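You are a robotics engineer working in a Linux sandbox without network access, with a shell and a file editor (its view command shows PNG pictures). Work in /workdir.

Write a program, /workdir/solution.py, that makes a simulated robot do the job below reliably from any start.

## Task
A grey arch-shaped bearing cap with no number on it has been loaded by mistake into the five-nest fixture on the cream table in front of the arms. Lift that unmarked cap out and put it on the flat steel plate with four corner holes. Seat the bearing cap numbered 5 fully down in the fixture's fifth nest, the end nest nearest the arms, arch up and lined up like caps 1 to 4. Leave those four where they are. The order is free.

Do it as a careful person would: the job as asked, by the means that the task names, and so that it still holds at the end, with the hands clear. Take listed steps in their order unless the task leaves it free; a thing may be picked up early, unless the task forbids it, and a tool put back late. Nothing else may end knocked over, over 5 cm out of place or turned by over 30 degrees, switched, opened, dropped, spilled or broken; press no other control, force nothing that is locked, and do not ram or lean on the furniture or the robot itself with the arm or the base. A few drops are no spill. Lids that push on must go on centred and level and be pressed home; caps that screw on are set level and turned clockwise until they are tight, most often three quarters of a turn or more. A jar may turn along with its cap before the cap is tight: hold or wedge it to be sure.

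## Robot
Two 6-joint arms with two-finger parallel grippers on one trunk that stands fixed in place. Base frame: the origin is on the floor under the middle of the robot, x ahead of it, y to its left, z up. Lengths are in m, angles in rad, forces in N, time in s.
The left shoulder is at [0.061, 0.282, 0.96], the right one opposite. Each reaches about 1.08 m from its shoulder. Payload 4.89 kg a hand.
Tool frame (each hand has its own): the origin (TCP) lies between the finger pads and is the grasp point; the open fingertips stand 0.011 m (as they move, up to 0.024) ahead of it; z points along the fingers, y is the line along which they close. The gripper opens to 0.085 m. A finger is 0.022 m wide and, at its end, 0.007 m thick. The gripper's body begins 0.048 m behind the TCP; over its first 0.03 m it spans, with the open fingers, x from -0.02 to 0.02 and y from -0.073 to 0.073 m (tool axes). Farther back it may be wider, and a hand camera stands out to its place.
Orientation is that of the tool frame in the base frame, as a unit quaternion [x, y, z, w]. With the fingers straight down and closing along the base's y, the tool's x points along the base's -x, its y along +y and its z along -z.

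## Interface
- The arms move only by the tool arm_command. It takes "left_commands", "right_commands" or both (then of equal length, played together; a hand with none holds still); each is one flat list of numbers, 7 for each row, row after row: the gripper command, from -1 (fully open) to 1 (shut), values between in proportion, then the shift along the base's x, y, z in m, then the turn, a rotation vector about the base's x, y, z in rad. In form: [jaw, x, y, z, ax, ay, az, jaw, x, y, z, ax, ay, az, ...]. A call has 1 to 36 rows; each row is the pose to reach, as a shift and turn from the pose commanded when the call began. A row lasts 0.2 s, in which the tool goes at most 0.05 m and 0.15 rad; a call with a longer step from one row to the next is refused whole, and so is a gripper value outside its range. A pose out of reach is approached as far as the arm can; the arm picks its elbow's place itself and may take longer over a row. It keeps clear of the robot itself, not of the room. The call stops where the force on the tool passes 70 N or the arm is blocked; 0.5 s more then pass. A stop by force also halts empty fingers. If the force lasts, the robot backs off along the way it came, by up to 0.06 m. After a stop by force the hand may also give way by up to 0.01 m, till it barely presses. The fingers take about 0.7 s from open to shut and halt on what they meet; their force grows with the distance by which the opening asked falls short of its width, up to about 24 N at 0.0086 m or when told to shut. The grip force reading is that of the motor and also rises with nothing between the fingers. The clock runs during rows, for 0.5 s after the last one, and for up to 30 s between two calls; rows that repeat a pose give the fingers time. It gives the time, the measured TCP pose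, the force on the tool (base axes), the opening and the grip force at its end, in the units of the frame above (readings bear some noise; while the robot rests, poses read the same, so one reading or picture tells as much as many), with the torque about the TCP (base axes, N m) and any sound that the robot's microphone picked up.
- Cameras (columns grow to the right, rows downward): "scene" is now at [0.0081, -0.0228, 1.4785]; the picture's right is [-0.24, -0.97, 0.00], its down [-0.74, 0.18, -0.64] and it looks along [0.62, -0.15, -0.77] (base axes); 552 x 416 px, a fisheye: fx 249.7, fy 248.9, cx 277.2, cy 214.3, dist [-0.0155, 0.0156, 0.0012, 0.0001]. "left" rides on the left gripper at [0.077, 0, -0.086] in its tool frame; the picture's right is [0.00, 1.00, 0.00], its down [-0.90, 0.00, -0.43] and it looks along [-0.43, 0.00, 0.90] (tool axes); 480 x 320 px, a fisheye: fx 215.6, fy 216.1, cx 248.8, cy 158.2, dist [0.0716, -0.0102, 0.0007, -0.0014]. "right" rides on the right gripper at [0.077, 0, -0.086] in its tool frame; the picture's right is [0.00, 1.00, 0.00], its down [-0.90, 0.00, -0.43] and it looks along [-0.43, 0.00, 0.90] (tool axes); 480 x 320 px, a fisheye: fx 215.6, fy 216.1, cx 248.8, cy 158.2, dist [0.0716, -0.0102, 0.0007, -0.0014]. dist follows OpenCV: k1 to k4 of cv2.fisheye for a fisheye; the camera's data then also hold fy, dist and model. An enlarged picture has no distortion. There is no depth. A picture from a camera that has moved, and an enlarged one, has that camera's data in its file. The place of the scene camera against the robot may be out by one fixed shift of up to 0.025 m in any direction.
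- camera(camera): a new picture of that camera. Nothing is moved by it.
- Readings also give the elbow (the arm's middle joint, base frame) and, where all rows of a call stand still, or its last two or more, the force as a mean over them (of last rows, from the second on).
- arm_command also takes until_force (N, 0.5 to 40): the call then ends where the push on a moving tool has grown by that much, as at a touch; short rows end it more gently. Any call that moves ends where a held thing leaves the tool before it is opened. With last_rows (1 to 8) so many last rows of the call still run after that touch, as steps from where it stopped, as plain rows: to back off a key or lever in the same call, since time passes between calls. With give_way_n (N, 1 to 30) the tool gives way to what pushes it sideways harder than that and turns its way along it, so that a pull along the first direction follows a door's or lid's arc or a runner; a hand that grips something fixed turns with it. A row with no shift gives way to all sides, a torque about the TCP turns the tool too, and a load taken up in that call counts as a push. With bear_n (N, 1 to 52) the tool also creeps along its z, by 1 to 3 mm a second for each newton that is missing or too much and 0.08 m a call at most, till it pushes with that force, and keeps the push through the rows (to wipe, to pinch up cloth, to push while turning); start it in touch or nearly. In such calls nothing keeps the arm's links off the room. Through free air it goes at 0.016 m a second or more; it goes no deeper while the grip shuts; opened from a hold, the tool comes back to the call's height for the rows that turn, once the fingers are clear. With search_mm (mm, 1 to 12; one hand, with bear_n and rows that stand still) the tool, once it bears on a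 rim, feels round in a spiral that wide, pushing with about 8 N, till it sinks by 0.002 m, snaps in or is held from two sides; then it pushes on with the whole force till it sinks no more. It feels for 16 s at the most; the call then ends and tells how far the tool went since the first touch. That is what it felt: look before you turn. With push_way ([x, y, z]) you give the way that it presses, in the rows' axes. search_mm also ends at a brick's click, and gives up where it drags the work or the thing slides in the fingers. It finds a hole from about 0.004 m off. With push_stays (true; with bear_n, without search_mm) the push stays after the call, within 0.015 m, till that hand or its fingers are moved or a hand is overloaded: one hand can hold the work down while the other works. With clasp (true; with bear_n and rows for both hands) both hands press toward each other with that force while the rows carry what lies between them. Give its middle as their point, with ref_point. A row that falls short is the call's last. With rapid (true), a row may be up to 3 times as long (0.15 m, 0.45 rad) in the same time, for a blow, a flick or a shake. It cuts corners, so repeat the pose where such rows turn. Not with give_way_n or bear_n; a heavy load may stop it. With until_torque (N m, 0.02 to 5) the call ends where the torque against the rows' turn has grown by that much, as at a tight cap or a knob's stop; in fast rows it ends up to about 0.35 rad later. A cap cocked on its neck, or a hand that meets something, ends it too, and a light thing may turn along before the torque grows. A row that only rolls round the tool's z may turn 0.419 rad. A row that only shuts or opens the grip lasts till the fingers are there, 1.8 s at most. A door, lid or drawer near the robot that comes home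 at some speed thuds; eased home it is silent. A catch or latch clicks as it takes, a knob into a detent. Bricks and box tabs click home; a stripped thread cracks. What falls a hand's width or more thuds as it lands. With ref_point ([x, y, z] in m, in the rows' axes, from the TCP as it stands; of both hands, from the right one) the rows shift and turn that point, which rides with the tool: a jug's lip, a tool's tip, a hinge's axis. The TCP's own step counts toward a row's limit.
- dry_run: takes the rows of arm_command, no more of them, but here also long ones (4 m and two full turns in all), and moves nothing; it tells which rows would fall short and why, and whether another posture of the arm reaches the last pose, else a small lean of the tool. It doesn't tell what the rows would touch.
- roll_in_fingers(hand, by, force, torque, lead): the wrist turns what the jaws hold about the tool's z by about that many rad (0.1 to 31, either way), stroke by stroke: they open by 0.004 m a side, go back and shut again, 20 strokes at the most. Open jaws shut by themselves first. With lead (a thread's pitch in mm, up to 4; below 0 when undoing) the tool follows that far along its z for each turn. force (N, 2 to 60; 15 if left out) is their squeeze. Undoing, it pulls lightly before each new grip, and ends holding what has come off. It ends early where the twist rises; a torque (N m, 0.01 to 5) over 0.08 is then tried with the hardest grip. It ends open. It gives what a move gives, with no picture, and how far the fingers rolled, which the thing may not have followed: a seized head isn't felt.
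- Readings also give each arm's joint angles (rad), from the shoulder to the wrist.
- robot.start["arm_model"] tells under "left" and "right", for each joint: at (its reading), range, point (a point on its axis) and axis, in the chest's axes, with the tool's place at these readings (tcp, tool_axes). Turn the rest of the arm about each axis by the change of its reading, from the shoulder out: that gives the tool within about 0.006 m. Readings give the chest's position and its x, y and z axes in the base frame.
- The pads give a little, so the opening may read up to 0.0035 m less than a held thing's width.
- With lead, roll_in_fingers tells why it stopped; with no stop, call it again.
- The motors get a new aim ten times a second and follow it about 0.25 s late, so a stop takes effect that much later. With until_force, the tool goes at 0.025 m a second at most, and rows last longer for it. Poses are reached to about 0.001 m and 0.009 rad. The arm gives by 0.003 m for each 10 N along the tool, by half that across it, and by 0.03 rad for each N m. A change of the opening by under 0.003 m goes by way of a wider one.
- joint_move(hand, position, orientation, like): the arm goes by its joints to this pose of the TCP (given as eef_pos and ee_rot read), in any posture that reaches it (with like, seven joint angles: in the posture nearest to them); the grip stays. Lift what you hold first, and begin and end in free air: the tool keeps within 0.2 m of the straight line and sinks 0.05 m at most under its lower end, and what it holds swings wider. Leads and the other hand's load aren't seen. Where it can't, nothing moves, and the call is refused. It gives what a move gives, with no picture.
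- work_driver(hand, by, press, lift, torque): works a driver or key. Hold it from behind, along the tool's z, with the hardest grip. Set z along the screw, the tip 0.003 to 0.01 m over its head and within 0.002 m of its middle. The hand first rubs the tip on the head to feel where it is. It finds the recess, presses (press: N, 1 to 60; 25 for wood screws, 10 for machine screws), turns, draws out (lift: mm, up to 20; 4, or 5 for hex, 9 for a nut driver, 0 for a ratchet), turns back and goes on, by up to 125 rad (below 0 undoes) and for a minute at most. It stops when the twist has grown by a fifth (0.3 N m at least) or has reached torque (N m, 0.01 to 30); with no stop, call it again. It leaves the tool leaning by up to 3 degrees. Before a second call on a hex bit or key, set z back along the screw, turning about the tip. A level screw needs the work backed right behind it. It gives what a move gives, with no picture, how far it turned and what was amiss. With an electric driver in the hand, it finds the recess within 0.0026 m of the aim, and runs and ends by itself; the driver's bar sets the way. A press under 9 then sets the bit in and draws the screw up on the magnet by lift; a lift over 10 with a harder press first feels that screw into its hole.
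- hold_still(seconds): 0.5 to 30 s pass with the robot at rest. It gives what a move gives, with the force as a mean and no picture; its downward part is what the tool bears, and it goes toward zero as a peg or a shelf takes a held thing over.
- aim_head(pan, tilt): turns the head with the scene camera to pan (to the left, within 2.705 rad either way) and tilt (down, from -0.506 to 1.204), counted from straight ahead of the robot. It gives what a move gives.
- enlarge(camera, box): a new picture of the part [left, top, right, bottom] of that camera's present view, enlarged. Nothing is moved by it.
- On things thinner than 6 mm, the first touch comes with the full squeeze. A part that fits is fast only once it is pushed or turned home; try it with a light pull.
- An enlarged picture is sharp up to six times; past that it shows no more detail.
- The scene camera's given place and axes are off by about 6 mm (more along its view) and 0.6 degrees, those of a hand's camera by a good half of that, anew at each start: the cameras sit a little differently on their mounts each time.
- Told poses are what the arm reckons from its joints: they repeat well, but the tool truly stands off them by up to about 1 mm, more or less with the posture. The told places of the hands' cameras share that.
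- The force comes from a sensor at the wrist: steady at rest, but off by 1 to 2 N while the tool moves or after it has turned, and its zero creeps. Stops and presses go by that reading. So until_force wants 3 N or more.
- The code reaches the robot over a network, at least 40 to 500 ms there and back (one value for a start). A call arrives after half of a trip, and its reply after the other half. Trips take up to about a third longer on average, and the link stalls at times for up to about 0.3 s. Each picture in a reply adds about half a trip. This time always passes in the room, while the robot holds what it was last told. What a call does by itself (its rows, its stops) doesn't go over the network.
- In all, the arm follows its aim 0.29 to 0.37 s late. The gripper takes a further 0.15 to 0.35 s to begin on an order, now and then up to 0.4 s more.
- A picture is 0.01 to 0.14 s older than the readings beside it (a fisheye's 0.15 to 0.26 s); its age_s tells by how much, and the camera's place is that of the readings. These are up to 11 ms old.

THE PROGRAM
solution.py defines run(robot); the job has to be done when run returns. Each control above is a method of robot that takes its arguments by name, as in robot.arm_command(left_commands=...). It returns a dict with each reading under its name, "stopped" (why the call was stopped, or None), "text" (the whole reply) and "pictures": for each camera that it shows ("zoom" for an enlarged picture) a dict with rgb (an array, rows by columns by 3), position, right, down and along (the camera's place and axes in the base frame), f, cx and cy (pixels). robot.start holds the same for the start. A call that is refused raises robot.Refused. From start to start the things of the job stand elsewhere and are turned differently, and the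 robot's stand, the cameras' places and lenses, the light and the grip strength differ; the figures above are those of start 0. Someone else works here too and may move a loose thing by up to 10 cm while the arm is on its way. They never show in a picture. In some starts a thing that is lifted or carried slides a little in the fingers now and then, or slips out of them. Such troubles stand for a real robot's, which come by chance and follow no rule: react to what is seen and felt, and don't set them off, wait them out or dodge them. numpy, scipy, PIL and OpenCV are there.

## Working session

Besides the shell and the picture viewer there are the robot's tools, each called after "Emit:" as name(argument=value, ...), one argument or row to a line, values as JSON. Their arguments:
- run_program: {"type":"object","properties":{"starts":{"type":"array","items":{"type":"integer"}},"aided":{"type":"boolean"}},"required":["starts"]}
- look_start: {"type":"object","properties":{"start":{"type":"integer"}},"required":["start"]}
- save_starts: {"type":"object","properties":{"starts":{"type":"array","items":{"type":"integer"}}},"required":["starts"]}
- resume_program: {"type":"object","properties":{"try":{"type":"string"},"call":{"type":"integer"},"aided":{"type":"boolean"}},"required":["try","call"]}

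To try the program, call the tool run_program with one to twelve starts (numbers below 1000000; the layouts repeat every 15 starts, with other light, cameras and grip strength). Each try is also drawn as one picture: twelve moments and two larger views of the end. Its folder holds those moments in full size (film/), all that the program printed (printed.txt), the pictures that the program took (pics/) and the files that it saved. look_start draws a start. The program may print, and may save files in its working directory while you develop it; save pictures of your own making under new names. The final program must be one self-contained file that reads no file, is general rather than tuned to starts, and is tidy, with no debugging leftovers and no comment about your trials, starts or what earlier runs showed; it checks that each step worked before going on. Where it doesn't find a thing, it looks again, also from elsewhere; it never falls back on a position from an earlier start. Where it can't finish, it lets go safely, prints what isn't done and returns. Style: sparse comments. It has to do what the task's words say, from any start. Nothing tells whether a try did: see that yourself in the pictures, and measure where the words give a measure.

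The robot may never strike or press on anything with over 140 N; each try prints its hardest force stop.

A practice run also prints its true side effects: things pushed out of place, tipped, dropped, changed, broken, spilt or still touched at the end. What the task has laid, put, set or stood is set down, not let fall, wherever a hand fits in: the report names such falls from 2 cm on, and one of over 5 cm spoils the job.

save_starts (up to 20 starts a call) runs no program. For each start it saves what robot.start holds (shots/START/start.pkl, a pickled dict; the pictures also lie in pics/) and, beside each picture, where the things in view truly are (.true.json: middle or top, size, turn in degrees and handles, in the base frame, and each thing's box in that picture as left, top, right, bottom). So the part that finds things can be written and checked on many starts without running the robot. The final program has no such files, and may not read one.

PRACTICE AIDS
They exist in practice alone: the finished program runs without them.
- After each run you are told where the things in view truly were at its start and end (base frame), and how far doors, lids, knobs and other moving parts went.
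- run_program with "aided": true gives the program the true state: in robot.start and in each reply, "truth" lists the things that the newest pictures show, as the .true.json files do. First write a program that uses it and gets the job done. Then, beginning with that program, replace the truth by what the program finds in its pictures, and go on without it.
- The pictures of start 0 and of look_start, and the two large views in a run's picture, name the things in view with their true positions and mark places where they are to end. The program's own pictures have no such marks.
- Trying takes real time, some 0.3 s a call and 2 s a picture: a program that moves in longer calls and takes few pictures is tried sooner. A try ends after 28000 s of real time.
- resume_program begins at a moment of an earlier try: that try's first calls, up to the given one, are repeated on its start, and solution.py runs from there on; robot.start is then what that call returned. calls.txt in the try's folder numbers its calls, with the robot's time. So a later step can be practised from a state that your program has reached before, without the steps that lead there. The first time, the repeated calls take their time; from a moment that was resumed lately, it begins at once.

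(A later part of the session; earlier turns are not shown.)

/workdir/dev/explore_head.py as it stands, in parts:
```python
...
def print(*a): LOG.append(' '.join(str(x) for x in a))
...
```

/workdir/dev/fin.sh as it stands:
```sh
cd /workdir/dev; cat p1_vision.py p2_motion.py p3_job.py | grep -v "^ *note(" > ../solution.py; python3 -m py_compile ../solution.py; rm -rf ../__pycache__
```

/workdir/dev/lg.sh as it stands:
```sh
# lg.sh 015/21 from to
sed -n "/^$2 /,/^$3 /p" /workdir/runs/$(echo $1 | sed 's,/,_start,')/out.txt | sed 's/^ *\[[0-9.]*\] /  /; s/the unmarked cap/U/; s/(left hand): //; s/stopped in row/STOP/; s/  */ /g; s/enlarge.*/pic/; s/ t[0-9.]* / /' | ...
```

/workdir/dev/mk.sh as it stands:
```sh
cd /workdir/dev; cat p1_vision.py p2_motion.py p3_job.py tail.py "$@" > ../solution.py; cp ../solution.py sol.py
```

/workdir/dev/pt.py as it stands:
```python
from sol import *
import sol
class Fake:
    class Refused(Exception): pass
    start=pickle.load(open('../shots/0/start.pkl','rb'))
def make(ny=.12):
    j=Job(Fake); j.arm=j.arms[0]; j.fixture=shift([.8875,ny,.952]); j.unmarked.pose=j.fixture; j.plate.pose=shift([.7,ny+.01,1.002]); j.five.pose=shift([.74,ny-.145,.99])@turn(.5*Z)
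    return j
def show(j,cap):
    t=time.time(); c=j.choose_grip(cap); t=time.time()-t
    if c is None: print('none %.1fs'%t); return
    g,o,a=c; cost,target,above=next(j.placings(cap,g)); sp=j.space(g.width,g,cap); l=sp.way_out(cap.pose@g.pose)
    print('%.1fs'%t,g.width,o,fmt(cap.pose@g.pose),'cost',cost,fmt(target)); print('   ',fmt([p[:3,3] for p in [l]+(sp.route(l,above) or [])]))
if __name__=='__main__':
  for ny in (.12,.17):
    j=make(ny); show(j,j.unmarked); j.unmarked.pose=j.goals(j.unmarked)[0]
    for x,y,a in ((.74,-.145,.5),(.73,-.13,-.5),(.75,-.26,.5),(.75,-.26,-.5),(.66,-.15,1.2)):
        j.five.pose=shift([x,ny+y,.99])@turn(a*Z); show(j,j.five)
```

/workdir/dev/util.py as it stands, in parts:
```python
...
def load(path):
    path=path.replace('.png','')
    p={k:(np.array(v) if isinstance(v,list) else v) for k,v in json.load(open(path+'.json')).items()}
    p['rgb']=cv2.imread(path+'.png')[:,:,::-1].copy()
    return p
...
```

```bash
cd /workdir/dev && sh fin.sh && ls ../runs | tail -12 && sh lg.sh 024/41 80 109 | tail -70; cat drop.py d1.py tail.py b.py
```

```text
021_start32
021_start37
022_start35
022_start37
023_start30
023_start31
023_start36
023_start41
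024_start30
024_start31
024_start36
024_start41
80 rows 3 at [0.8875, 0.1253, 1.0459] F [0.4, -0.5, 0.0] w 0.0524 
81 pic
 confirm cap 5 (0.786 0.700) <[886.7 117.4 952.5] [-0.7 1. -0. ]>
 grip -0.497 (0.024 <[ 0. 2.4 50. ] [ 111.6 -111.6 27.8]> 0.052)
83 rows 11 8 at [0.8877, 0.1197, 1.0023] F [-0.1, 0.0, 0.1] w 0.0524 
85 rows 11 20 at [0.8873, 0.1206, 1.0495] F [0.6, 0.1, -6.3] w 0.0240 
87 rows 3 at [0.8491, 0.1197, 1.0468] F [0.1, 0.2, -6.2] w 0.0240 
88 rows 3 at [0.8966, 0.1196, 1.0473] F [-0.3, 0.6, 0.2] w 0.0556 
 DROP (-0.014 -0.001 0.040 0.120 3.927)
89 rows 3 at [0.8766, 0.1498, 1.0877] F [-0.5, 0.5, -0.7] w 0.0556 
91 pic
 confirm cap 5 (0.170) <[887. 121.3 945.7] [ 6.9 12.8 2.7]>
92 rows 4 at [0.8712, 0.149, 1.1529] F [0.7, 0.4, -0.7] w 0.0852 
93 pic
 search cap 5 45 0.480 <[828. 105.9 941.4] [ 0.7 -1.1 2.7]>
94 rows 5 at [0.8079, 0.1385, 1.0723] F [0.0, 0.4, -0.2] w 0.0852 
95 pic
 confirm cap 5 (0.470 0.342) <[827.8 104.8 942.5] [-1.1 -0.4 2.9]>
 search cap 5 1872 0.806 <[827.2 105.7 989.8] [ 4.7 -179.7 2.5]>
97 pic
 confirm cap 5 (0.781 0.552) <[827.3 105.6 990.8] [ 4.7 -179.9 -0.3]>
 home? cap 5 <[-60. -13. 38.4] [ 4.6 -179.9 -0.3]>
 grip 26.940 (0.032 <[ 8.5 40.5 -12.6] [ 54.1 -0. -171.7]> 0.060)
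 TROUBLE the hand has no free way
99 pic
 confirm cap 5 (0.620) <[827.3 105.8 990.7] [ -5.1 179.3 1.3]>
 home? cap 5 <[-60. -12.8 38.2] [ -5. 179.3 1.3]>
 grip 26.944 (0.032 <[ 8.5 40.5 -12.6] [ 54.1 -0. -171.7]> 0.060)
 TROUBLE the hand has no free way
101 pic
 confirm cap 5 (0.620) <[827.3 105.6 990.5] [ -5.2 179.3 1.2]>
 home? cap 5 <[-60. -13.1 38. ] [ -5. 179.3 1.2]>
 grip 26.944 (0.032 <[ 8.5 40.5 -12.6] [ 54.1 -0. -171.7]> 0.060)
 TROUBLE the hand has no free way
103 pic
 confirm cap 5 (0.600) <[827.2 105.7 990.6] [ -5.1 179.2 1.1]>
 home? cap 5 <[-60.1 -12.9 38.1] [ -5. 179.3 1.1]>
 grip 26.944 (0.032 <[ 8.5 40.5 -12.6] [ 54.1 -0. -171.7]> 0.060)
 TROUBLE the hand has no free way
105 pic
 confirm cap 5 (0.611) <[827.3 105.6 990.6] [ -5.1 179.3 1.1]>
 home? cap 5 <[-60. -13. 38.1] [ -5. 179.3 1.1]>
 grip 26.944 (0.032 <[ 8.5 40.5 -12.6] [ 54.1 -0. -171.7]> 0.060)
 TROUBLE the hand has no free way
107 pic
 confirm cap 5 (0.607) <[827.3 105.7 990.4] [ -5.2 179.3 1.3]>
 home? cap 5 <[-60. -12.9 37.9] [ -5.1 179.3 1.3]>
 grip 26.944 (0.032 <[ 8.5 40.5 -12.6] [ 54.1 -0. -171.7]> 0.060)
 TROUBLE the hand has no free way
109 pic


def drop(job, cap, x, y, z, vx, yaw=0):
    job.locate(cap); job.pick(cap)
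    g = job.grip; flip = turn(np.pi * Z) if cap.pose[0, 0] < 0 else np.eye(4)
    at = job.fixture @ shift([x, y, z]) @ turn(yaw * DEG * Z) @ flip @ g.pose
    job.travel([shift([-vx * .2, 0, h]) @ at for h in np.arange(0, .08, .005)])
    rows = [v for i in range(1, 4) for v in (-.3, vx * .2 * min(i, 2), 0., 0., 0., 0., 0.)]
    job.arm.reading = job.robot.arm_command(left_commands=rows); job.arm.opening = .055
    cap.pose = shift(-.04 * Z) @ job.arm.pose @ inv(g.pose); cap.dropped = True; job.held = job.grip = None
class Out(Exception): pass
def _run(robot):
    job = Job(robot); job.survey(); job.bring_home(job.unmarked)
    is_home = job.is_home; seen = []; calls = [0]
    def spy(thing):
        L = inv(job.fixture) @ thing.pose; k = np.r_[apply(L, CAP.middle) * 1000, np.arctan2(L[0, 2], L[2, 2]) / DEG, (np.arctan2(L[0, 1], L[1, 1]) / DEG + 90) % 180 - 90].round().astype(int)
        if not seen or abs(k - seen[-1]).max() > 5: seen.append(k); calls[0] = 0
        calls[0] += 1
        if calls[0] > 5: raise Out()
        return is_home(thing) or (L[2, 2] > .99 and k[2] > 20)
    job.is_home = spy
    for d in DROPS(robot):
        try: drop(job, job.five, *d)
        except Trouble as t: TROUBLES.append(str(t) + ' EARLY')
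        seen.clear(); n = robot.n; note('DROP', d)
        try: res = job.bring_home(job.five)
        except Out: res = 1
        print(n, round(d[0] * 1000), 'OK' if res is None else 'FAIL', ' '.join(','.join(map(str, k)) if k[0] > -135 else 'R%d' % k[3] for k in seen), [(k[-14:], len(list(g))) for k, g in itertools.groupby(TROUBLES)]); TROUBLES.clear()
        if res: break
def DROPS(r):
    g = np.random.default_rng(int(r.start['pictures']['scene']['rgb'].sum()))
    return [(x, g.uniform(-.02, .01), .04, g.choice([-.12, .12]), g.uniform(-12, 12)) for x in g.permutation(np.linspace(-.112, -.012, 6) + g.uniform(-.008, .008, 6))]


import json, time, traceback, pickle
np.set_printoptions(precision=4, suppress=True, linewidth=200)
LOG = []; TROUBLES = []
def fmt(a):
    if isinstance(a, np.ndarray) and a.shape == (4, 4):
        return '<%s %s>' % ((a[:3, 3] * 1000).round(1), (rotvec_of(a) / DEG).round(1))
    if isinstance(a, (float, np.floating)): return '%.3f' % a
    if isinstance(a, (list, tuple)): return '(' + ' '.join(fmt(x) for x in a) + ')'
    return str(a)
def note(*a):
    LOG.append('   [%.1f] ' % time.process_time() + ' '.join(fmt(x) for x in a))
    if a[0] == 'TROUBLE': TROUBLES.append(a[1])
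class Rec:
    def __init__(s, robot): s.robot = robot; s.start = robot.start; s.Refused = robot.Refused; s.n = 0; s.log = []
    def __getattr__(s, name):
        def f(**kw):
            r = getattr(s.robot, name)(**kw); s.n += 1
            s.log.append(dict(n=s.n, call=name, **{k: v for k, v in r.items() if k not in ('pictures',)}))
            if 'left_commands' in kw:
                LOG.append('%d t%.1f rows %d %s at %s F %s w %.4f %s' % (s.n, r['time_s'], len(kw['left_commands']) // 7, kw.get('until_force', ''), r['left_eef_pos'], r['left_force'], r['left_width'], (r['stopped'] or '')[:75] + ('OUT OF REACH' if 'out of reach' in r['text'] else '')))
            else: LOG.append('%d %s %s' % (s.n, name, kw.get('box', '')))
            return r
        return f
_run = run
def run(robot):
    robot = Rec(robot)
    try: _run(robot)
    except Exception: print(traceback.format_exc()[-900:])
    finally:
        if TROUBLES: print('; '.join('%s x%d' % (k, len(list(g))) for k, g in itertools.groupby(TROUBLES)))
        json.dump(robot.log, open('log.json', 'w')); open('out.txt', 'w').write('\n'.join(LOG) + '\n')
        json.dump({k: v for k, v in robot.start.items() if k != 'pictures'}, open('start.json', 'w'))
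from map import *
def go(a):
    ny,which,T=a; j=make(ny); t=time.time()
    if which: j.unmarked.pose=j.goals(j.unmarked)[0]
    cap=j.five if which else j.unmarked
    if T is not None: cap.pose=j.fixture@shift(np.array(T[:3])/1e3)@turn(T[4]*DEG*Z)@turn(T[3]*DEG*Y)@shift(-.03*Z)
    c=j.choose_picking(cap)
    if c is None: return '%s none'%(T,)
    return '%s %.0fs w%.0f '%(T,time.time()-t,c.grip.width*1e3)+' '.join(','.join('%d'%v for v in apply(inv(j.fixture)@p@inv(c.grip.pose),CAP.middle)*1e3)+'/%d'%(angle_between(c.lifted,p)/DEG) for p in [c.lifted]+c.path)
with Pool(2) as p:
    for s in p.imap(go,[(.12,0,None),(.12,1,(-137,-160,68,0,0)),(.17,1,(-155,-140,68,0,-28)),(.17,1,(-157,-127,68,0,17)),(.17,1,(-222,-140,68,0,0)),(.12,1,(-182,-140,50,90,0)),(.12,1,(-182,-140,50,-90,0)),(.17,1,(-182,-140,50,-90,0)),(.12,1,(-95,-10,-2,-110,0)),(.12,0,(-59,0,-1,105,0)),(.17,1,(49,-3,8,180,0)),(.17,1,(-48,0,8,179,0)),(.12,1,(-49,0,4,69,0))]): print(s,flush=True)
```

```bash
cd /workdir/dev && cat p1_vision.py
```

```text
"""Swaps the unmarked bearing cap in the fifth nest for cap 5."""
import heapq
import itertools
from collections import namedtuple
from contextlib import suppress
from functools import lru_cache
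from operator import itemgetter

import cv2
import numpy as np
from numpy.lib.stride_tricks import sliding_window_view
from numpy.linalg import inv, norm
from scipy.sparse.csgraph import dijkstra
from scipy.spatial.transform import Rotation

X, Y, Z = np.eye(3)
DEG = np.pi / 180
FIRST = itemgetter(0)

# Part sizes. A cap's frame lies under its middle: x across, y along, z up.
CAP_HEIGHT, BORE, BOSS_Y, BOSS_HEIGHT = 0.058, 0.0264, 0.0437, 0.0467
NEST_PITCH = 0.093


# Poses are 4 x 4 matrices.

def shift(offset):
    pose = np.eye(4)
    pose[:3, 3] = offset
    return pose


def turn(rotvec):
    pose = np.eye(4)
    pose[:3, :3] = cv2.Rodrigues(np.array(rotvec, float))[0]
    return pose


def about(pivot, motion):
    return shift(pivot) @ motion @ shift(-pivot)


def apply(pose, points):
    return np.asarray(points) @ pose[:3, :3].T + pose[:3, 3]


def rotvec_of(pose):
    return Rotation.from_matrix(pose[:3, :3]).as_rotvec()


def angle_between(first, second):
    return norm(rotvec_of(inv(first) @ second))


def stands(pose, degrees=8):
    return pose[2, 2] > np.cos(degrees * DEG)


def placed_at(pose, position):
    return shift(position - pose[:3, 3]) @ pose


def steps_along(poses, length, angle):
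    """Poses after the first, on straight lines through the others, in steps of at most that size."""
    for start, end in zip(poses, poses[1:]):
        way, rotvec = (end - start)[:3, 3], rotvec_of(inv(start) @ end)
        count = int(max(norm(way) / length, norm(rotvec) / angle)) + 1
        for share in np.arange(1, count + 1) / count:
            yield shift(share * way) @ start @ turn(share * rotvec)


def unit(vectors):
    return vectors / (norm(vectors, axis=-1, keepdims=True) + 1e-12)


def corners(xs, ys, zs):
    return np.array(list(itertools.product(xs, ys, zs)), float)


# Edge models

class Shape:
    """Points on a part's edges.

    Flanks are lines on round faces, seen only as outlines. Plain lines lie on flat faces, where
    no edge may show. Both come with their face's normal.
    """

    def __init__(self, lines, flanks=(), plain=(), solid=None, spacing=0.003):
        rows = []
        for line, normal in [(line, np.zeros(3)) for line in lines] + list(flanks):
            line = np.asarray(line, float)
            steps = np.diff(line, axis=0)
            ends = np.r_[0, np.cumsum(norm(steps, axis=1))]
            count = max(1, round(ends[-1] / spacing))
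            for at in (np.arange(count) + 0.5) * ends[-1] / count:
                i = np.searchsorted(ends, at) - 1
                rows.append([line[i] + unit(steps[i]) * (at - ends[i]), unit(steps[i]), normal])
        self.points, self.tangents, self.normals = np.array(rows).transpose(1, 0, 2)
        self.middle = (self.points.min(0) + self.points.max(0)) / 2
        self.solid = solid
        self.plain = Shape([], plain, solid=solid) if plain else None

    def seen_from(self, eye, face_on=False):
        rays = unit(eye - self.points)
        across = norm(np.cross(rays, self.tangents), axis=1)
        slant = (rays * self.normals).sum(1)
        seen = np.flatnonzero(slant > 0.4 if face_on else (abs(slant) < 0.13 * across) & (across > 0.3))
        if self.solid:
            depths = np.geomspace(0.002, 0.11, 10)[:, None, None]
            seen = seen[~self.solid(self.points[seen] + depths * rays[seen]).any(0)]
        return self.points[seen], self.tangents[seen]


def arc(middle, radius, first=X, second=Y, span=(0, 360)):
    angles = np.linspace(*span, 25)[:, None] * DEG
    return np.asarray(middle) + radius * (np.cos(angles) * first + np.sin(angles) * second)


def outline(middle, half_x, half_y, radius=0.0):
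    bends = [arc(np.add(middle, [sx * (half_x - radius), sy * (half_y - radius), 0]), radius,
                 span=(90 * i, 90 * i + 90))
             for i, (sx, sy) in enumerate([(1, 1), (-1, 1), (-1, -1), (1, -1)])]
    return np.vstack(bends + [bends[0][:1]])


def inside_cap(points, margin=-0.0002):
    x, y, z = abs(points[..., 0]), abs(points[..., 1]), points[..., 2]
    web = (x < 0.0108 + margin) & (np.hypot(y, z - CAP_HEIGHT + 0.05) < 0.05 + margin)
    boss = np.hypot(np.maximum(x - 0.007, 0), np.maximum(abs(y - BOSS_Y) - 0.007, 0))
    boss = (boss < 0.005 + margin) & (z < BOSS_HEIGHT + margin)
    return (z > -margin) & (np.hypot(y, z) > BORE - margin) & (web | boss)


def cap_edges():
    lines, flanks, plain = [], [], []
    for side in (-1, 1):
        boss = side * BOSS_Y * Y
        lines += [arc(boss + 0.0485 * Z, radius) for radius in (0.0055, 0.0113)]
        lines += [arc(boss, 0.0055), corners([-0.0116, 0.0116], [side * BORE], [0])]
        lines += [outline(boss + z * Z, 0.0123, 0.0123, 0.005) for z in (0, BOSS_HEIGHT)]
        lines += [arc([side * 0.0108, 0, CAP_HEIGHT - 0.05], 0.05, Y, Z, (52, 128))]
        lines += [arc(side * 0.0116 * X, radius, Y, Z, (3, 177)) for radius in (BORE, 0.033)]
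        for normal in arc(np.zeros(3), 1, span=(7.5, 367.5))[:-1]:
            foot = boss + 0.007 * np.sign(normal) + 0.005 * normal
            flanks.append(([foot, foot + BOSS_HEIGHT * Z], normal))
        plain += [(corners([0.0123 * face], [side * y], heights), face * X) for face in (-1, 1)
                  for y, heights in ((0.022, (0.03, 0.047)), (0.04, (0.005, 0.04)), (0.047, (0.005, 0.04)))]
        plain += [(corners([-0.008, 0.008], [side * y], [0]), -Z) for y in (0.035, 0.052)]
    return lines, flanks, plain


def nest_edges():
    screws = [arc(at, 0.0045) for at in corners([-0.016, 0.016], [-0.0655, 0.0655], [0.021])]
    blocks = [outline(at, 0.006, 0.011)
              for at in corners([-0.02, 0.02], [-0.046, 0.046], [0.015])]
    stops = [outline([0, y, 0.015], 0.026, 0.007) for y in (-0.0655, 0.0655)]
    return screws + blocks + stops + [corners([x], [-0.035, 0.035], [-0.002]) for x in (-0.026, 0.026)]


def fixture_shape():
    offsets = [i * NEST_PITCH * X for i in range(5)]
    lines = [line + at for at in offsets for line in cap_edges()[0] + nest_edges()[:4]]

    def solid(points):
        nearest = np.clip(np.round(points[..., :1] / NEST_PITCH), 0, 4)
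        return inside_cap(points - nearest * NEST_PITCH * X)
    return Shape(lines + nest_edges()[4:], solid=solid, spacing=0.005)


CAP = Shape(*cap_edges(), inside_cap)
ROUGH_CAP = Shape(*cap_edges(), inside_cap, 0.007)
FIXTURE = fixture_shape()
PLATE = Shape([outline(np.zeros(3), 0.075, 0.055, 0.012)]
              + [arc(at, 0.0035) for at in corners([-0.063, 0.063], [-0.043, 0.043], [0])],
              plain=[(corners([-0.055, 0.055], [y], [0]), Z) for y in (-0.045, -0.02, 0.02, 0.045)])


def fingertip(opening):
    """How far the fingertips stand ahead of the TCP."""
    return np.sqrt(0.0575 ** 2 - (opening / 2 - 0.0055) ** 2) - 0.033


def pad_shape(opening):
    tip = fingertip(opening)
    return Shape([corners([0.0112], side * (opening / 2 + np.array([0.0019, 0.0069])),
                          [tip - 0.0388, tip - 0.0048])[[0, 1, 3, 2, 0]] for side in (-1, 1)], spacing=0.001)


def gripper_parts(opening):
    """The gripper as convex blocks of eight corners each, in the tool frame."""
    half, tip = opening / 2, fingertip(opening)
    knuckle = 0.056 + 0.2 * opening
    finger = [(0.011, [(half, tip), (half + 0.007, tip),
                       (half, tip - 0.038), (half + 0.007, tip - 0.038)]),
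              (0.0075, [(half + 0.0095, tip - 0.009), (half + 0.013, tip - 0.016),
                        (half + 0.007, tip - 0.038), (half + 0.013, tip - 0.038)]),
              (0.014, [(half + 0.002, tip - 0.036), (half + 0.031, tip - 0.044),
                       (knuckle - 0.015, -0.072), (knuckle, -0.072)]),
              (0.02, [(half + 0.003, tip - 0.038), (half + 0.015, tip - 0.038),
                      (0.009, -0.075), (0.02, -0.075)])]
    parts = [np.array([(x, side * y, z) for x in (-width, width) for y, z in section])
             for side in (-1, 1) for width, section in finger]
    return parts + [corners([-0.016, 0.016], [-0.036, 0.036], [-0.08, -0.055]),
                    corners([-0.035, 0.035], [-0.038, 0.038], [-0.2, -0.08]),
                    corners([-0.058, -0.03], [-0.018, 0.018], [-0.112, -0.068]),
                    corners([0.064, 0.101], [-0.014, 0.014], [-0.116, -0.08])]


# Vision

def edge_field(image):
    """Direction of sharp edges, angle doubled, times a strength from 0 to 1; and the slope."""
    smooth = cv2.GaussianBlur(image, (0, 0), 1.0)
    gx, gy = (cv2.Scharr(smooth, cv2.CV_32F, *order) / 32 for order in ((1, 0), (0, 1)))
    field = np.dstack([(gx * gx - gy * gy).sum(2), (2 * gx * gy).sum(2)]) / 3
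    power = np.hypot(field[..., 0], field[..., 1]) + 1e-6
    slope = np.sqrt(power)
    sharp = cv2.morphologyEx(slope, cv2.MORPH_TOPHAT, np.ones((7, 7), np.uint8)) ** 2
    floor = np.maximum((0.003 * smooth.sum(2) + 0.3) ** 2, 4 * np.percentile(power, 35))
    return (field * (sharp / (sharp + floor) / power)[..., None]).astype(np.float32), slope


def doubled(normals):
    return np.stack([normals[:, 0] ** 2 - normals[:, 1] ** 2, 2 * normals[:, 0] * normals[:, 1]], 1)


def rarity(directions):
    """Weights that let each edge direction count alike, so that parallel lines match nothing."""
    return 1 / ((np.maximum(directions @ directions.T, 0) ** 6).sum(1) + 2)


def sample(image, pixels):
    return cv2.remap(image, pixels.astype(np.float32), None, cv2.INTER_LINEAR,
                     borderMode=cv2.BORDER_REPLICATE)


def camera_pose(picture):
    pose = shift(picture["position"])
    axes = np.column_stack([picture["right"], picture["down"], picture["along"]])
    pose[:3, :3] = Rotation.from_matrix(axes).as_matrix()
    return pose


def project(lens, camera, points):
    local = (points - camera[:3, 3]) @ camera[:3, :3]
    if lens.get("model") == "fisheye":
        radius = norm(local[..., :2], axis=-1) + 1e-12
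        angle = np.arctan2(radius, local[..., 2])
        scale = angle * np.polyval([*lens["dist"][::-1], 1], angle ** 2) / radius
    else:
        scale = 1 / np.maximum(local[..., 2], 0.005)
    focal = [lens["f"], lens.get("fy", lens["f"])]
    return local[..., :2] * scale[..., None] * focal + [lens["cx"], lens["cy"]]


def zoom_box(lens, camera, point, radius):
    size = np.array(np.shape(lens["rgb"])[1::-1])
    half = min(lens["f"] * np.arctan(radius / norm(point - camera[:3, 3])), size.min() / 2 - 2)
    middle = np.clip(project(lens, camera, point), half + 1, size - half - 1)
    return [int(value) for value in (*(middle - int(half)), *(middle + int(half)))]


class View:
    """A picture's edges. Roofs are boxes, each with its pose, whose tops hide what lies lower."""

    def __init__(self, picture, correction=np.eye(4), roofs=()):
        self.picture, self.roofs = picture, [(inv(pose), np.reshape(box, (3, 2)).T) for pose, box in roofs]
        self.pose = camera_pose(picture) @ correction
        self.eye = self.pose[:3, 3]
        self.image = np.asarray(picture["rgb"], np.float32)
        self.field, self.slope = edge_field(self.image)
        self.clear = np.zeros(self.slope.shape, np.uint8)
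        self.clear[3:-3, 3:-3] = 1

    def project(self, points):
        return project(self.picture, self.pose, points)

    def frames(self, points):
        pixels = self.project(points)
        return ((pixels > 0) & (pixels < self.clear.shape[::-1])).all(-1)

    def cover(self, block):
        points = (block[:, None] + block[None]).reshape(-1, 3) / 2
        hull = cv2.convexHull(self.project(points).round().astype(np.int32))
        cv2.fillConvexPoly(self.clear, hull, 0)
        cv2.polylines(self.clear, [hull], True, 0, 3)

    def shows(self, points):
        shown = sample(self.clear, self.project(points)[None])[0] > 0
        for frame, (low, high) in self.roofs:
            local = apply(frame, points)
            rays, depths = apply(frame, self.eye) - local, high[2] - local[:, 2]
            hits = local + rays * (depths / rays[:, 2])[:, None]
            shown &= (depths < 0.008) | ((hits < low) | (hits > high))[:, :2].any(1)
        return shown

    def match(self, shape, pose, slack):
        """Pairs the shape's edges with the picture's: d(offset)/d(pose), offset, weight, direction."""
        points, tangents = shape.seen_from(apply(inv(pose), self.eye))
        shown = self.shows(apply(pose, points))
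        if not shown.any():
            return np.zeros((0, 6)), np.zeros(0), np.zeros(0), np.zeros((0, 2))
        points, tangents = points[shown], tangents[shown]
        pixels = self.project(apply(pose, points))
        motion = (self.project(apply(pose, points[:, None] + 1e-5 * np.eye(3)))
                  - pixels[:, None]) / 1e-5
        normals = unit(np.einsum("na,nab->nb", tangents, motion))[:, ::-1] * [1, -1]
        across = np.einsum("nab,nb->na", motion, normals)
        scale = np.median(norm(across, axis=1))
        sigma = max(slack * scale, 0.9)
        steps = np.arange(-np.ceil(5 * sigma), np.ceil(5 * sigma) + 1) / 2
        probes = pixels[:, None] + steps[:, None] * normals[:, None]
        before, slope, after = (sample(self.slope, probes + d * normals[:, None]) for d in (-1, 0, 1))
        crest = np.clip(1 - abs(after - before) / np.maximum(2 * slope - before - after, 1e-9) / 2, 0, 1)
        aligned = np.einsum("nsc,nc->ns", sample(self.field, probes), doubled(normals))
        votes = crest * np.maximum(aligned, 0) ** 2 * np.exp(-0.5 * (steps / sigma) ** 2) / 2
        total = votes.sum(1)
        offsets = votes @ steps / (total + 1e-9) / scale
        rows = np.hstack([across, np.cross(points, across)]) / scale
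        return rows, offsets, np.minimum(2 * total, 1), doubled(normals)

    def support(self, shape, pose):
        """How well the picture bears the pose out, from 0 to 1."""
        _, _, found, directions = self.match(shape, pose, 0.0003)
        shares = rarity(directions)
        score = shares @ found / max(shares.sum(), 3.5)
        if shape.plain:
            points = apply(pose, shape.plain.seen_from(apply(inv(pose), self.eye), face_on=True)[0])
            if len(points):
                edges, shown = sample(self.field, self.project(points)[None])[0], self.shows(points)
                score *= 1 - (edges ** 2).sum(1) @ shown / (shown.sum() + 5)
        return float(score)


FREE = np.array([0.03, 0.03, 0.03, 0.6, 0.6, 0.6])
LEVEL = np.array([0.03, 0.03, 0.03, 1e-6, 1e-6, 0.6])
ON_MOUNT = np.array([0.03, 0.03, 0.03, 0.002, 0.002, 0.02])


def fit(views, shape, pose, freedom, slack=0.0015, rounds=14):
    """Draws the shape onto the pictures' edges. Gives the support and the pose."""
    for width in np.geomspace(slack, 0.0003, rounds):
        matches = zip(*(view.match(shape, pose, width) for view in views))
        rows, offsets, weights, _ = map(np.concatenate, matches)
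        weighted = rows.T * weights
        step = np.linalg.solve(weighted @ rows + np.diag((0.01 / freedom) ** 2), weighted @ offsets)
        pose = pose @ shift(1.5 * step[:3]) @ turn(1.5 * step[3:])
    return np.mean([view.support(shape, pose) for view in views]), pose


def best_fit(views, shape, poses, freedom, slack=0.002):
    """The best of the fits from these poses, jolted until it gets no better."""
    jolts = np.diag([0.004, 0.004, 0.007, 0.12, 0.12, 0.08])[freedom >= 0.03]
    best = 0, None
    for _ in range(5):
        fits = [fit(views, shape, pose, freedom, slack) for pose in poses]
        last, best = best, max([best, *fits], key=FIRST)
        if best[0] < last[0] + 0.01:
            break
        poses = [best[1] @ about(shape.middle, shift(jolt[:3]) @ turn(jolt[3:]))
                 for jolt in (np.zeros(6), *jolts, *-jolts)]
    return best


def lookalikes(shape, pose):
    """The plate turned about a corner; a cap one boss further, or leaning the other way."""
    if shape is PLATE:
        return [pose @ shift(at) @ turn(90 * DEG * Z) for at in corners((-0.02, 0.02), (-0.02, 0.02), [0])]
    rolls = () if stands(pose) else (-40, -25, 25, 40)
    return ([pose @ shift(way * BOSS_Y * Y) for way in (-2, 2)]
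            + [pose @ about(shape.middle, turn(roll * DEG * Y)) for roll in rolls])


def evidence(views, shape, support, pose):
    """The support, lessened where little of the shape is in sight."""
    return support * np.sqrt(np.mean([view.shows(apply(pose, shape.points)) for view in views]))


def scan(view, shape, stances, spots, reach, cell):
    """Slides the shape in each stance about each spot. Gives likely poses, best first."""
    slide = int(reach / cell)
    size = int(1.5 * norm(shape.points - shape.middle, axis=1).max() / cell)
    ticks = np.arange(-slide - size, slide + size + 1, 0.5) * cell
    found = []
    for spot in spots:
        level = spot + ticks[None, :, None] * X + ticks[:, None, None] * Y
        field = edge_field(sample(view.image, view.project(level)))[0]
        field *= sample(view.clear, view.project(level))[..., None]
        field = cv2.GaussianBlur(field, (0, 0), 1.6)[::2, ::2]
        field -= 0.7 * cv2.GaussianBlur(field, (0, 0), 4)
        windows = sliding_window_view(field.transpose(2, 0, 1).copy(), (2 * slide + 1,) * 2, (1, 2))
        for stance in stances:
            pose = shift(spot) @ stance @ shift(-shape.middle)
            points, tangents = shape.seen_from(apply(inv(pose), view.eye))
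            rays = apply(pose, np.stack([points, points + 1e-4 * tangents])) - view.eye
            flat = (view.eye - spot)[:2] + rays[..., :2] * (spot[2] - view.eye[2]) / rays[..., 2:]
            columns, rows = np.clip((flat[0] / cell).round().astype(int) + size, 0, 2 * size).T
            directions = -doubled(unit(flat[1] - flat[0]))
            shares = np.sqrt(rarity(directions))
            wanted = (directions.T * shares / shares.sum() ** 0.6).astype(np.float32)
            scores = np.tensordot(wanted, windows[:, rows, columns], 2)
            row, column = np.unravel_index(scores.argmax(), scores.shape)
            stride = cell * (1 - stance[2, 3] / (view.eye[2] - spot[2]))
            offset = stride * np.array([column - slide, row - slide, 0])
            found.append((scores.max(), shift(offset) @ pose))
    return [pose for _, pose in sorted(found, key=FIRST, reverse=True)]


def distinct(poses, count):
    """The first poses that differ from each other; a half turn about z is no difference."""
    kept, keys = [], np.zeros((0, 15))
    for pose in poses:
        key = np.r_[pose[:3, 3], 0.02 * pose[:3, 2], 0.03 * np.outer(pose[:3, 1], pose[:3, 1]).ravel()]
        if not (norm((keys - key) * np.r_[1, 1, 0.3, np.ones(12)], axis=1) < 0.009).any():
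            kept.append(pose)
            keys = np.vstack([keys, key])
        if len(kept) == count:
            break
    return kept


def yaws(limit, step):
    return [turn(angle * DEG * Z) for angle in np.arange(-limit, limit, step)]


def resting(shape, turns):
    """Stances in which the turned shape rests on a floor SCAN_HEIGHT under the scanned level."""
    return [shift((-apply(rotation, shape.points - shape.middle)[:, 2].min() - SCAN_HEIGHT) * Z) @ rotation
            for rotation in turns]


SCAN_HEIGHT = 0.02
STANDING = resting(ROUGH_CAP, yaws(90, 4))
FALLEN = resting(ROUGH_CAP, [yaw @ turn(pitch * DEG * X) @ turn(roll * DEG * Y) for yaw in yaws(90, 7)
                             for pitch in (-14, 0, 14) for roll in range(-180, 180, 15)])
```

```bash
cd /workdir/dev && sh mk.sh && sh fin.sh && cat map.py; ls ../runs/024_start30 ../runs/024_start41; cat ../runs/024_start30/printed.txt | head; python3 - <<'E'
import json
L=json.load(open('/workdir/runs/024_start41/log.json'))
for r in L:
    if r['n'] in (96,97,98): print({k:v for k,v in r.items() if k.startswith('left')})
E
```

```text
from pt import *
import sys
from multiprocessing import Pool
def chain(j,cap):
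    s=''
    for _ in range(1):
        c=j.choose_picking(cap)
        if c is None: return s+'.'
        s+={.024:'A',.033:'B',.032:'D'}[c.grip.width]
        if c.opening-c.grip.width<.01: s=s[:-1]+s[-1].lower()
        j.held=cap; sp=j.space(c.grip.width,c.grip,cap); p=next(p for p in j.placings(cap,c.grip) if sp.route(c.lifted,p.above)); j.held=None
        if p.cost<10: return s
        T=p.target
        cap.pose=shift(-.0037*Z)@T if p.cost>=20 else shift([T[0,3],T[1,3],.99])
    return s
def one(a):
    ny,which,th,x,z,y=a
    j=make(ny); j.plate.pose=shift([-.023*(x<-85),0,.002])@j.plate.pose
    if which: j.unmarked.pose=j.goals(j.unmarked)[0]
    cap=j.five if which else j.unmarked
    cap.pose=j.fixture@shift([x/1e3,y,z/1e3])@turn(th*DEG*Y)@shift(-.03*Z)
    return chain(j,cap)
if __name__=='__main__':
  with Pool(2) as p:
    for th,x,z in [k for k in pickle.load(open("rest.pkl","rb")) if k[2]<12.5]:
        t=time.time(); print(th,int(x),int(z),' '.join(p.map(one,[(.12,0,th,x,z,0),(.12,1,th,x,z,-.025),(.17,1,th,x,z,0),(.17,0,th,x,z,.02)])),'%.0f'%(time.time()-t),flush=True)
../runs/024_start30:
log.json
out.txt
pics
printed.txt
solution.py
start.json

../runs/024_start41:
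calls.txt
film
film.png
log.json
out.txt
pics
printed.txt
solution.py
start.json
44 -53 OK -50,5,6,0,2 -1,-2,30,0,0 []
79 -8 FAIL 41,-10,21,144,3 47,-10,9,177,-1 R-179 [('of the fingers', 1), ('n on its place', 1), ('of the fingers', 1), ('as no free way', 26)]
{'left_eef_pos': [0.8083, 0.1367, 1.0622], 'left_ee_rot': [-0.672, 0.702, -0.219, -0.092], 'left_force': [-0.4, 0.7, -0.2], 'left_ft_torque': [-0.08, -0.05, 0.0], 'left_width': 0.0852, 'left_grasp_force': 0.2, 'left_joint angles': [0.063, 0.581, 0.0, 1.143, 1.936, 1.136, 1.637], 'left_elbow': [0.2921, 0.398, 1.3149], "left joints allow a turn about the tool's z of": [4.712, -1.396]}
{}
{'left_eef_pos': [0.8083, 0.1376, 1.0631], 'left_ee_rot': [-0.672, 0.702, -0.219, -0.093], 'left_force': [0.0, 1.0, -0.6], 'left_ft_torque': [-0.14, -0.03, -0.03], 'left_width': 0.0852, 'left_grasp_force': 0.0, 'left_joint angles': [0.061, 0.579, 0.0, 1.141, 1.932, 1.136, 1.635], 'left_elbow': [0.292, 0.3991, 1.316], "left joints allow a turn about the tool's z of": [4.712, -1.396]}
```

```bash
cd /workdir/dev && cat pt.py; for s in 30 31 36 41; do echo == $s; cat ../runs/024_start$s/printed.txt | cut -c1-400; ls -la --time-style=full-iso ../runs/024_start$s | awk '{print $6,$7,$9}' | head -12; done; sh lg.sh 024/30 79 135 | tail -50
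```

```text
from sol import *
import sol
class Fake:
    class Refused(Exception): pass
    start=pickle.load(open('../shots/0/start.pkl','rb'))
def make(ny=.12):
    j=Job(Fake); j.arm=j.arms[0]; j.fixture=shift([.8875,ny,.952]); j.unmarked.pose=j.fixture; j.plate.pose=shift([.7,ny+.01,1.002]); j.five.pose=shift([.74,ny-.145,.99])@turn(.5*Z)
    return j
def show(j,cap):
    t=time.time(); c=j.choose_grip(cap); t=time.time()-t
    if c is None: print('none %.1fs'%t); return
    g,o,a=c; cost,target,above=next(j.placings(cap,g)); sp=j.space(g.width,g,cap); l=sp.way_out(cap.pose@g.pose)
    print('%.1fs'%t,g.width,o,fmt(cap.pose@g.pose),'cost',cost,fmt(target)); print('   ',fmt([p[:3,3] for p in [l]+(sp.route(l,above) or [])]))
if __name__=='__main__':
  for ny in (.12,.17):
    j=make(ny); show(j,j.unmarked); j.unmarked.pose=j.goals(j.unmarked)[0]
    for x,y,a in ((.74,-.145,.5),(.73,-.13,-.5),(.75,-.26,.5),(.75,-.26,-.5),(.66,-.15,1.2)):
        j.five.pose=shift([x,ny+y,.99])@turn(a*Z); show(j,j.five)
== 30
44 -53 OK -50,5,6,0,2 -1,-2,30,0,0 []
79 -8 FAIL 41,-10,21,144,3 47,-10,9,177,-1 R-179 [('of the fingers', 1), ('n on its place', 1), ('of the fingers', 1), ('as no free way', 26)]
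  
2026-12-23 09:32:22.184022416 .
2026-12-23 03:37:17.053168012 ..
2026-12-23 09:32:22.541946711 .link
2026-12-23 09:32:22.181946698 log.json
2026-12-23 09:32:22.184022416 out.txt
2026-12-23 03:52:40.245047195 pics
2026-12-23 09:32:22.157946697 printed.txt
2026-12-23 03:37:16.409694609 solution.py
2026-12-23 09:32:22.184345196 start.json
== 31
159 -8 OK R0 [('of the fingers', 1), ('e unmarked cap', 7), (' fingers EARLY', 1)]
178 -47 OK -56,-28,17,169,57 R90 R0 []
231 -31 OK -96,-119,21,-2,-16 [(' fingers EARLY', 1)]
256 -84 FAIL -96,-119,10,179,-16 [('of cap 5 EARLY', 1), ('as no free way', 29)]
  
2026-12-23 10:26:54.188193700 .
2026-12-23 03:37:17.053168012 ..
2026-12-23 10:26:54.482066297 .link
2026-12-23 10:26:54.186066287 log.json
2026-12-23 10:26:54.188193700 out.txt
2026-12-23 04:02:59.361890552 pics
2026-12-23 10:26:54.166066286 printed.txt
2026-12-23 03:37:17.060869881 solution.py
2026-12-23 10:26:54.188514560 start.json
== 36
42 -119 OK 0,-1,29,0,0 [('free way EARLY', 1)]
63 -38 OK 1,-2,29,0,-1 [(' fingers EARLY', 1)]
80 -96 OK -70,-6,2,103,26 R92 R0 [('of the fingers', 1)]
131 -68 OK -85,-24,10,-44,22 -95,-84,-3,71,0 -96,-47,-3,73,0 -70,-47,2,113,-3 R91 R0 [('of the fingers', 1), ('om round cap 5', 3), ('of the fingers', 1)]
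245 -5 OK 41,-1,21,147,0 R91 R0 []
  
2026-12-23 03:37:16.169018124 .
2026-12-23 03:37:17.053168012 ..
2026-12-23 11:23:56.182191358 .link
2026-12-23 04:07:12.967443656 pics
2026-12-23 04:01:18.273220688 printed.txt
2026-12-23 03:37:15.815407225 solution.py
== 41
45 -111 OK -93,-46,6,0,0 0,-1,29,0,0 [('om round cap 5', 1)]
88 -14 FAIL -60,-13,9,-180,-3 -60,-12,9,179,-3 [('as no free way', 6)]
  
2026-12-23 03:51:22.097198898 .
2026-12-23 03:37:17.053168012 ..
1970-01-01 00:00:00.000000000 calls.txt
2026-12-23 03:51:22.029198895 film
1970-01-01 00:00:00.000000000 film.png
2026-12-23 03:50:34.429197156 log.json
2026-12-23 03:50:34.432444774 out.txt
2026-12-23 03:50:31.686686467 pics
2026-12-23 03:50:34.421197155 printed.txt
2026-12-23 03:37:15.002372123 solution.py
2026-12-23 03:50:34.432740844 start.json
 search cap 5 1872 0.762 <[931.9 161.7 989. ] [ -1.4 177.4 -4. ]>
99 rows 5 at [0.9135, 0.1927, 1.062] F [-0.4, -0.7, 2.1] w 0.0853 
100 pic
 confirm cap 5 (0.757 0.574) <[932. 161.8 989.4] [ -1.3 177.5 -4.5]>
 home? cap 5 <[45.7 -9. 38.1] [ -1.1 177.5 -4.5]>
 grip 27.029 (0.032 <[ 8.5 40.5 -12.6] [ 0. -35. -0.]> 0.060)
102 rows 16 at [0.9164, 0.2049, 1.0429] F [1.3, 0.9, -1.5] w 0.0604 
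103 pic
 confirm cap 5 (0.690 0.588 0.403) <[932.4 161. 987.9] [ -1.9 178.5 -0.5]>
 grip 27.038 (0.032 <[ -0.6 40.5 -12.9] [ 0. -21. -0.]> 0.060)
104 rows 4 at [0.9279, 0.2014, 1.0442] F [1.0, 0.2, -0.7] w 0.0604 
105 rows 11 8 at [0.9317, 0.2016, 1.0008] F [-0.2, -0.7, 0.7] w 0.0604 
107 rows 19 20 at [0.9325, 0.2011, 1.084] F [-0.4, 0.8, -6.5] w 0.0291 
108 rows 20 at [0.6644, 0.0714, 1.067] F [1.4, 3.0, -7.6] w 0.0291 
110 pic
 in hand 0.713 <[ 1.8 -1.3 3. ] [-0.3 34.6 0.1]>
111 rows 3 20 at [0.6659, 0.0714, 1.0749] F [0.2, -0.1, -6.5] w 0.0291 
112 rows 17 at [0.7409, 0.0721, 1.0832] F [-2.9, -2.4, -3.6] w 0.0291 
113 rows 13 10 at [0.7419, 0.0727, 1.063] F [0.3, 0.3, -6.9] w 0.0291 STOP 7 the force on the tool changed by as mu
 touch True 21.413 <[ 22.9 0.2 -10. ] [ 0.1 0.2 -0.1]>
114 pic
 in hand 0.673 <[-3.9 0.7 2.2] [ -1. -36.2 -0.3]>
 TROUBLE cap 5 did not come down on its place
115 rows 7 20 at [0.7416, 0.0729, 1.0911] F [0.2, 0.3, -5.3] w 0.0291 
116 rows 17 at [0.704, 0.0715, 1.0952] F [1.9, 1.6, -1.7] w 0.0000 STOP 10 the held thing left the tool; the comman
 TROUBLE cap 5 slipped out of the fingers
117 rows 18 at [0.7381, 0.0632, 1.1111] F [0.5, -0.2, 2.4] w 0.0000 
119 pic
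 confirm cap 5 (0.175) <[ 721.5 29.5 1060.3] [ -7.1 168.3 -41.8]>
120 rows 3 at [0.7441, 0.0623, 1.1518] F [0.1, 0.3, 2.2] w 0.0853 
121 pic
 confirm the plate (0.722) <[ 699.7 180.4 1006.5] [0. 0. 0.]>
 search cap 5 45 0.406 <[ 650.6 -84.3 1016.8] [-7.5 16.7 3.6]>
 search cap 5 1872 0.713 <[ 717.5 48.8 1049.3] [ 29.3 -176.1 -0.9]>
122 rows 3 at [0.7368, 0.0813, 1.1225] F [1.0, -0.7, 2.9] w 0.0853 
123 pic
 confirm cap 5 (0.694 0.682) <[ 717.5 48.7 1049.3] [ 29.3 -176.6 -1.5]>
 home? cap 5 <[-168.9 -121.9 98. ] [ 29.2 -176.6 -1.5]>
 grip 25.836 (0.032 <[ 13.1 -40.5 -5.4] [ 0. -70. -0.]> 0.060)
125 rows 19 at [0.708, 0.0023, 1.0962] F [3.6, 2.9, -0.7] w 0.0600 
126 pic
 confirm cap 5 (0.706 0.635 0.549) <[ 716.8 49. 1046.7] [ 29.3 -176.9 -1.3]>
 grip 25.839 (0.032 <[ 13.1 -40.5 -5.4] [ 0. -70. -0.]> 0.060)
128 rows 11 8 at [0.7178, 0.0058, 1.0515] F [0.0, 0.6, -0.5] w 0.0600 
130 rows 11 20 at [0.7174, 0.0065, 1.0978] F [-0.4, 0.4, -6.3] w 0.0296 
131 rows 24 at [0.7354, 0.2898, 1.0734] F [-1.4, -2.6, -4.1] w 0.0288 
132 rows 4 at [0.7386, 0.29, 1.066] F [-3.6, -3.4, -3.6] w 0.0291 
134 pic
 in hand 0.783 <[1.3 1.1 4.4] [ 0.9 -34.7 0.1]>
135 rows 5 20 at [0.7379, 0.2903, 1.0823] F [-0.7, 0.3, -6.7] w 0.0291 
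```

```bash
cd /workdir/dev && sed -n '/^135 /,$p' ../runs/024_start30/out.txt | cut -c1-170 | head -40; echo ...; tail -5 ../runs/024_start30/out.txt | cut -c1-170; echo; sed -n '/^245 /,$p' ../runs/024_start31/out.txt | cut -c1-170 | head -50; tail -5 ../runs/024_start31/out.txt | cut -c1-170; ls -la --time-style=full-iso ../runs/024_start36/pics | tail -4
```

```text
135 t479.8 rows 5 20 at [0.7379, 0.2903, 1.0823] F [-0.7, 0.3, -6.7] w 0.0291 
136 t494.4 rows 24  at [0.6885, 0.1085, 1.1193] F [-0.8, 0.4, -8.6] w 0.0291 
137 t498.8 rows 17  at [0.6656, 0.0726, 1.0756] F [-0.1, -0.3, -9.1] w 0.0288 
138 t501.6 rows 12 10 at [0.6651, 0.0727, 1.043] F [-0.1, 0.6, -5.8] w 0.0288 stopped in row 10 (left hand): the force on the tool changed by as much as 
   [240.4] touch True 21.520 <[ 7.  -0.3 -3.3] [-0.3  0.2 -0.2]>
139 t503.4 rows 2  at [0.6655, 0.0717, 1.0437] F [0.2, 0.7, 0.8] w 0.0548 
140 t506.6 rows 11 12 at [0.6593, 0.0734, 1.0861] F [0.0, -0.3, -0.8] w 0.0548 
   [702.3] TROUBLE the hand has no free way
   [1223.1] TROUBLE the hand has no free way
   [1750.5] TROUBLE the hand has no free way
   [2283.6] TROUBLE the hand has no free way
   [2803.6] TROUBLE the hand has no free way
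   [3328.5] TROUBLE the hand has no free way
   [3867.8] TROUBLE the hand has no free way
   [4361.4] TROUBLE the hand has no free way
   [4892.8] TROUBLE the hand has no free way
   [5432.1] TROUBLE the hand has no free way
   [5951.4] TROUBLE the hand has no free way
   [6450.7] TROUBLE the hand has no free way
   [6921.4] TROUBLE the hand has no free way
   [7394.3] TROUBLE the hand has no free way
   [7861.2] TROUBLE the hand has no free way
   [8345.7] TROUBLE the hand has no free way
   [8822.2] TROUBLE the hand has no free way
   [9365.0] TROUBLE the hand has no free way
   [9842.1] TROUBLE the hand has no free way
   [10368.9] TROUBLE the hand has no free way
   [10993.6] TROUBLE the hand has no free way
   [11574.4] TROUBLE the hand has no free way
   [12184.3] TROUBLE the hand has no free way
   [12775.3] TROUBLE the hand has no free way
   [13356.3] TROUBLE the hand has no free way
   [13896.4] TROUBLE the hand has no free way
...
   [11574.4] TROUBLE the hand has no free way
   [12184.3] TROUBLE the hand has no free way
   [12775.3] TROUBLE the hand has no free way
   [13356.3] TROUBLE the hand has no free way
   [13896.4] TROUBLE the hand has no free way

245 t701.9 rows 4  at [0.804, 0.0942, 1.1499] F [-0.6, -0.7, -0.4] w 0.0853 
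246 enlarge [140, 50, 356, 266]
   [277.9] confirm the unmarked cap (0.292) <[660.9 178.1 998.4] [ -0.2   0.2 -37.1]>
   [278.0] confirm the plate (0.754) <[ 681.2  178.7 1011.2] [-0. -0.  0.]>
   [279.9] search cap 5 45 0.490 <[793.6  42.4 945. ] [-13.8  -2.3  17.5]>
247 t706.6 rows 4  at [0.8007, 0.0906, 1.0703] F [-0.1, 0.4, -0.2] w 0.0853 
248 enlarge [142, 50, 356, 264]
   [286.9] confirm cap 5 (0.478 0.437) <[793.1  46.9 942.1] [-7.5 -3.  17.1]>
   [289.3] grip 0.774 (0.024 <[ 0.   5.1 66. ] [ 119.8 -119.8   14.7]> 0.032)
249 t718.3 rows 2  at [0.8008, 0.0906, 1.0703] F [-0.5, 0.4, -0.4] w 0.0329 
250 t719.9 rows 4  at [0.7844, 0.063, 1.0507] F [-1.6, 0.5, -0.2] w 0.0329 
251 enlarge [158, 84, 338, 264]
   [291.3] confirm cap 5 (0.478 0.410 0.347) <[793.1  48.9 941.1] [-4.8 -3.6 16.8]>
   [294.5] confirm cap 5 (0.457) <[790.6  44.7 945.3] [-9.9 -0.6 16.1]>
   [295.0] grip 0.440 (0.024 <[ 0.   3.2 58.2] [ 119.8 -119.8   14.7]> 0.032)
252 t727.0 rows 2  at [0.787, 0.0619, 1.0456] F [-1.6, 0.0, 0.0] w 0.0329 
253 t730.0 rows 11 8 at [0.7886, 0.0576, 1.005] F [3.0, -0.3, 4.8] w 0.0325 
254 t731.9 rows 2  at [0.7875, 0.0576, 1.0018] F [0.4, 0.1, 0.1] w 0.0000 
255 t733.6 rows 2  at [0.7884, 0.0575, 1.0019] F [2.9, -0.3, 0.3] w 0.0316 
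256 t736.6 rows 11 20 at [0.7869, 0.0618, 1.0462] F [0.5, 0.0, 0.0] w 0.0319 
   [295.0] DROP (-0.084 -0.005 0.040 0.120 0.549)
257 t738.3 rows 4  at [0.7986, 0.0902, 1.0721] F [0.9, 0.1, 0.1] w 0.0319 
258 t740.3 rows 2  at [0.7986, 0.0902, 1.072] F [0.7, 0.3, -0.5] w 0.0849 
259 enlarge [141, 51, 355, 265]
   [298.5] confirm cap 5 (0.452) <[793.   46.4 942.1] [-8.6 -2.6 17. ]>
260 t745.7 rows 4  at [0.8024, 0.0941, 1.1494] F [1.3, 1.1, -0.1] w 0.0849 
261 enlarge [140, 49, 356, 265]
   [299.8] confirm the unmarked cap (0.397) <[624.5 107.8 997.8] [ -4.7  -2.8 -34.3]>
   [299.8] confirm the plate (0.806) <[ 681.2  178.8 1010.5] [-0.  -0.   0.1]>
   [301.6] search cap 5 45 0.471 <[782.8  41.5 945.7] [-12.8  11.3  15.7]>
262 t750.6 rows 4  at [0.797, 0.0894, 1.0713] F [0.7, 0.7, -0.1] w 0.0849 
263 enlarge [141, 51, 355, 265]
   [308.5] confirm cap 5 (0.471 0.407) <[793.2  47.2 942.2] [-7. -3. 17.]>
   [328.0] search cap 5 1872 0.776 <[790.4  52.3 990.3] [-25.8 176.7  -8.1]>
264 t778.4 rows 2  at [0.8009, 0.0909, 1.0592] F [1.2, 0.2, 0.2] w 0.0849 
265 enlarge [141, 51, 355, 265]
   [328.5] confirm cap 5 (0.755 0.632) <[790.3  51.9 990.5] [-25.4 177.5  -3.2]>
   [328.5] home? cap 5 <[ -96.6 -118.2   38.9] [-25.7 177.5  -3.2]>
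   [354.9] grip 26.930 (0.032 <[  8.5 -40.5 -12.6] [  0. -35.  -0.]> 0.060)
266 t807.2 rows 2  at [0.8009, 0.0908, 1.0592] F [1.0, 0.3, 0.0] w 0.0601 
267 t811.5 rows 17  at [0.7868, 0.011, 1.0481] F [4.9, -1.6, 0.8] w 0.0601 
268 enlarge [202, 15, 398, 211]
   [361.0] confirm cap 5 (0.743 0.655 0.462) <[790.   52.2 988.3] [-25.7 176.8  -6.7]>
   [387.7] grip 26.913 (0.032 <[  8.5 -40.5 -12.6] [  0. -35.  -0.]> 0.060)
269 t842.9 rows 2  at [0.7863, 0.0136, 1.0471] F [4.9, -1.1, 0.8] w 0.0601 
270 t846.0 rows 11 8 at [0.7929, 0.0122, 1.0039] F [-0.1, -0.5, 0.9] w 0.0601 
271 t848.5 rows 2  at [0.7926, 0.0119, 1.0047] F [0.5, -0.5, 2.9] w 0.0291 
272 t852.8 rows 17 20 at [0.793, 0.0121, 1.0784] F [-0.3, 0.1, -6.9] w 0.0291 
273 t858.7 rows 24  at [0.6726, 0.0109, 1.0717] F [7.7, -1.2, -7.0] w 0.0291 
274 t861.4 rows 9  at [0.6628, 0.0106, 1.062] F [7.9, -1.3, -7.5] w 0.0291 
   [14529.6] TROUBLE the hand has no free way
   [15094.1] TROUBLE the hand has no free way
   [15618.8] TROUBLE the hand has no free way
   [16094.7] TROUBLE the hand has no free way
   [16635.6] TROUBLE the hand has no free way
-rw-r--r-- 1 agent agent    196 1970-01-01 00:00:00.000000000 +0000 375_zoom.json
-rw-r--r-- 1 agent agent 261266 1970-01-01 00:00:00.000000000 +0000 375_zoom.png
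-rw-r--r-- 1 agent agent    198 1970-01-01 00:00:00.000000000 +0000 384_zoom.json
-rw-r--r-- 1 agent agent 285593 1970-01-01 00:00:00.000000000 +0000 384_zoom.png
```

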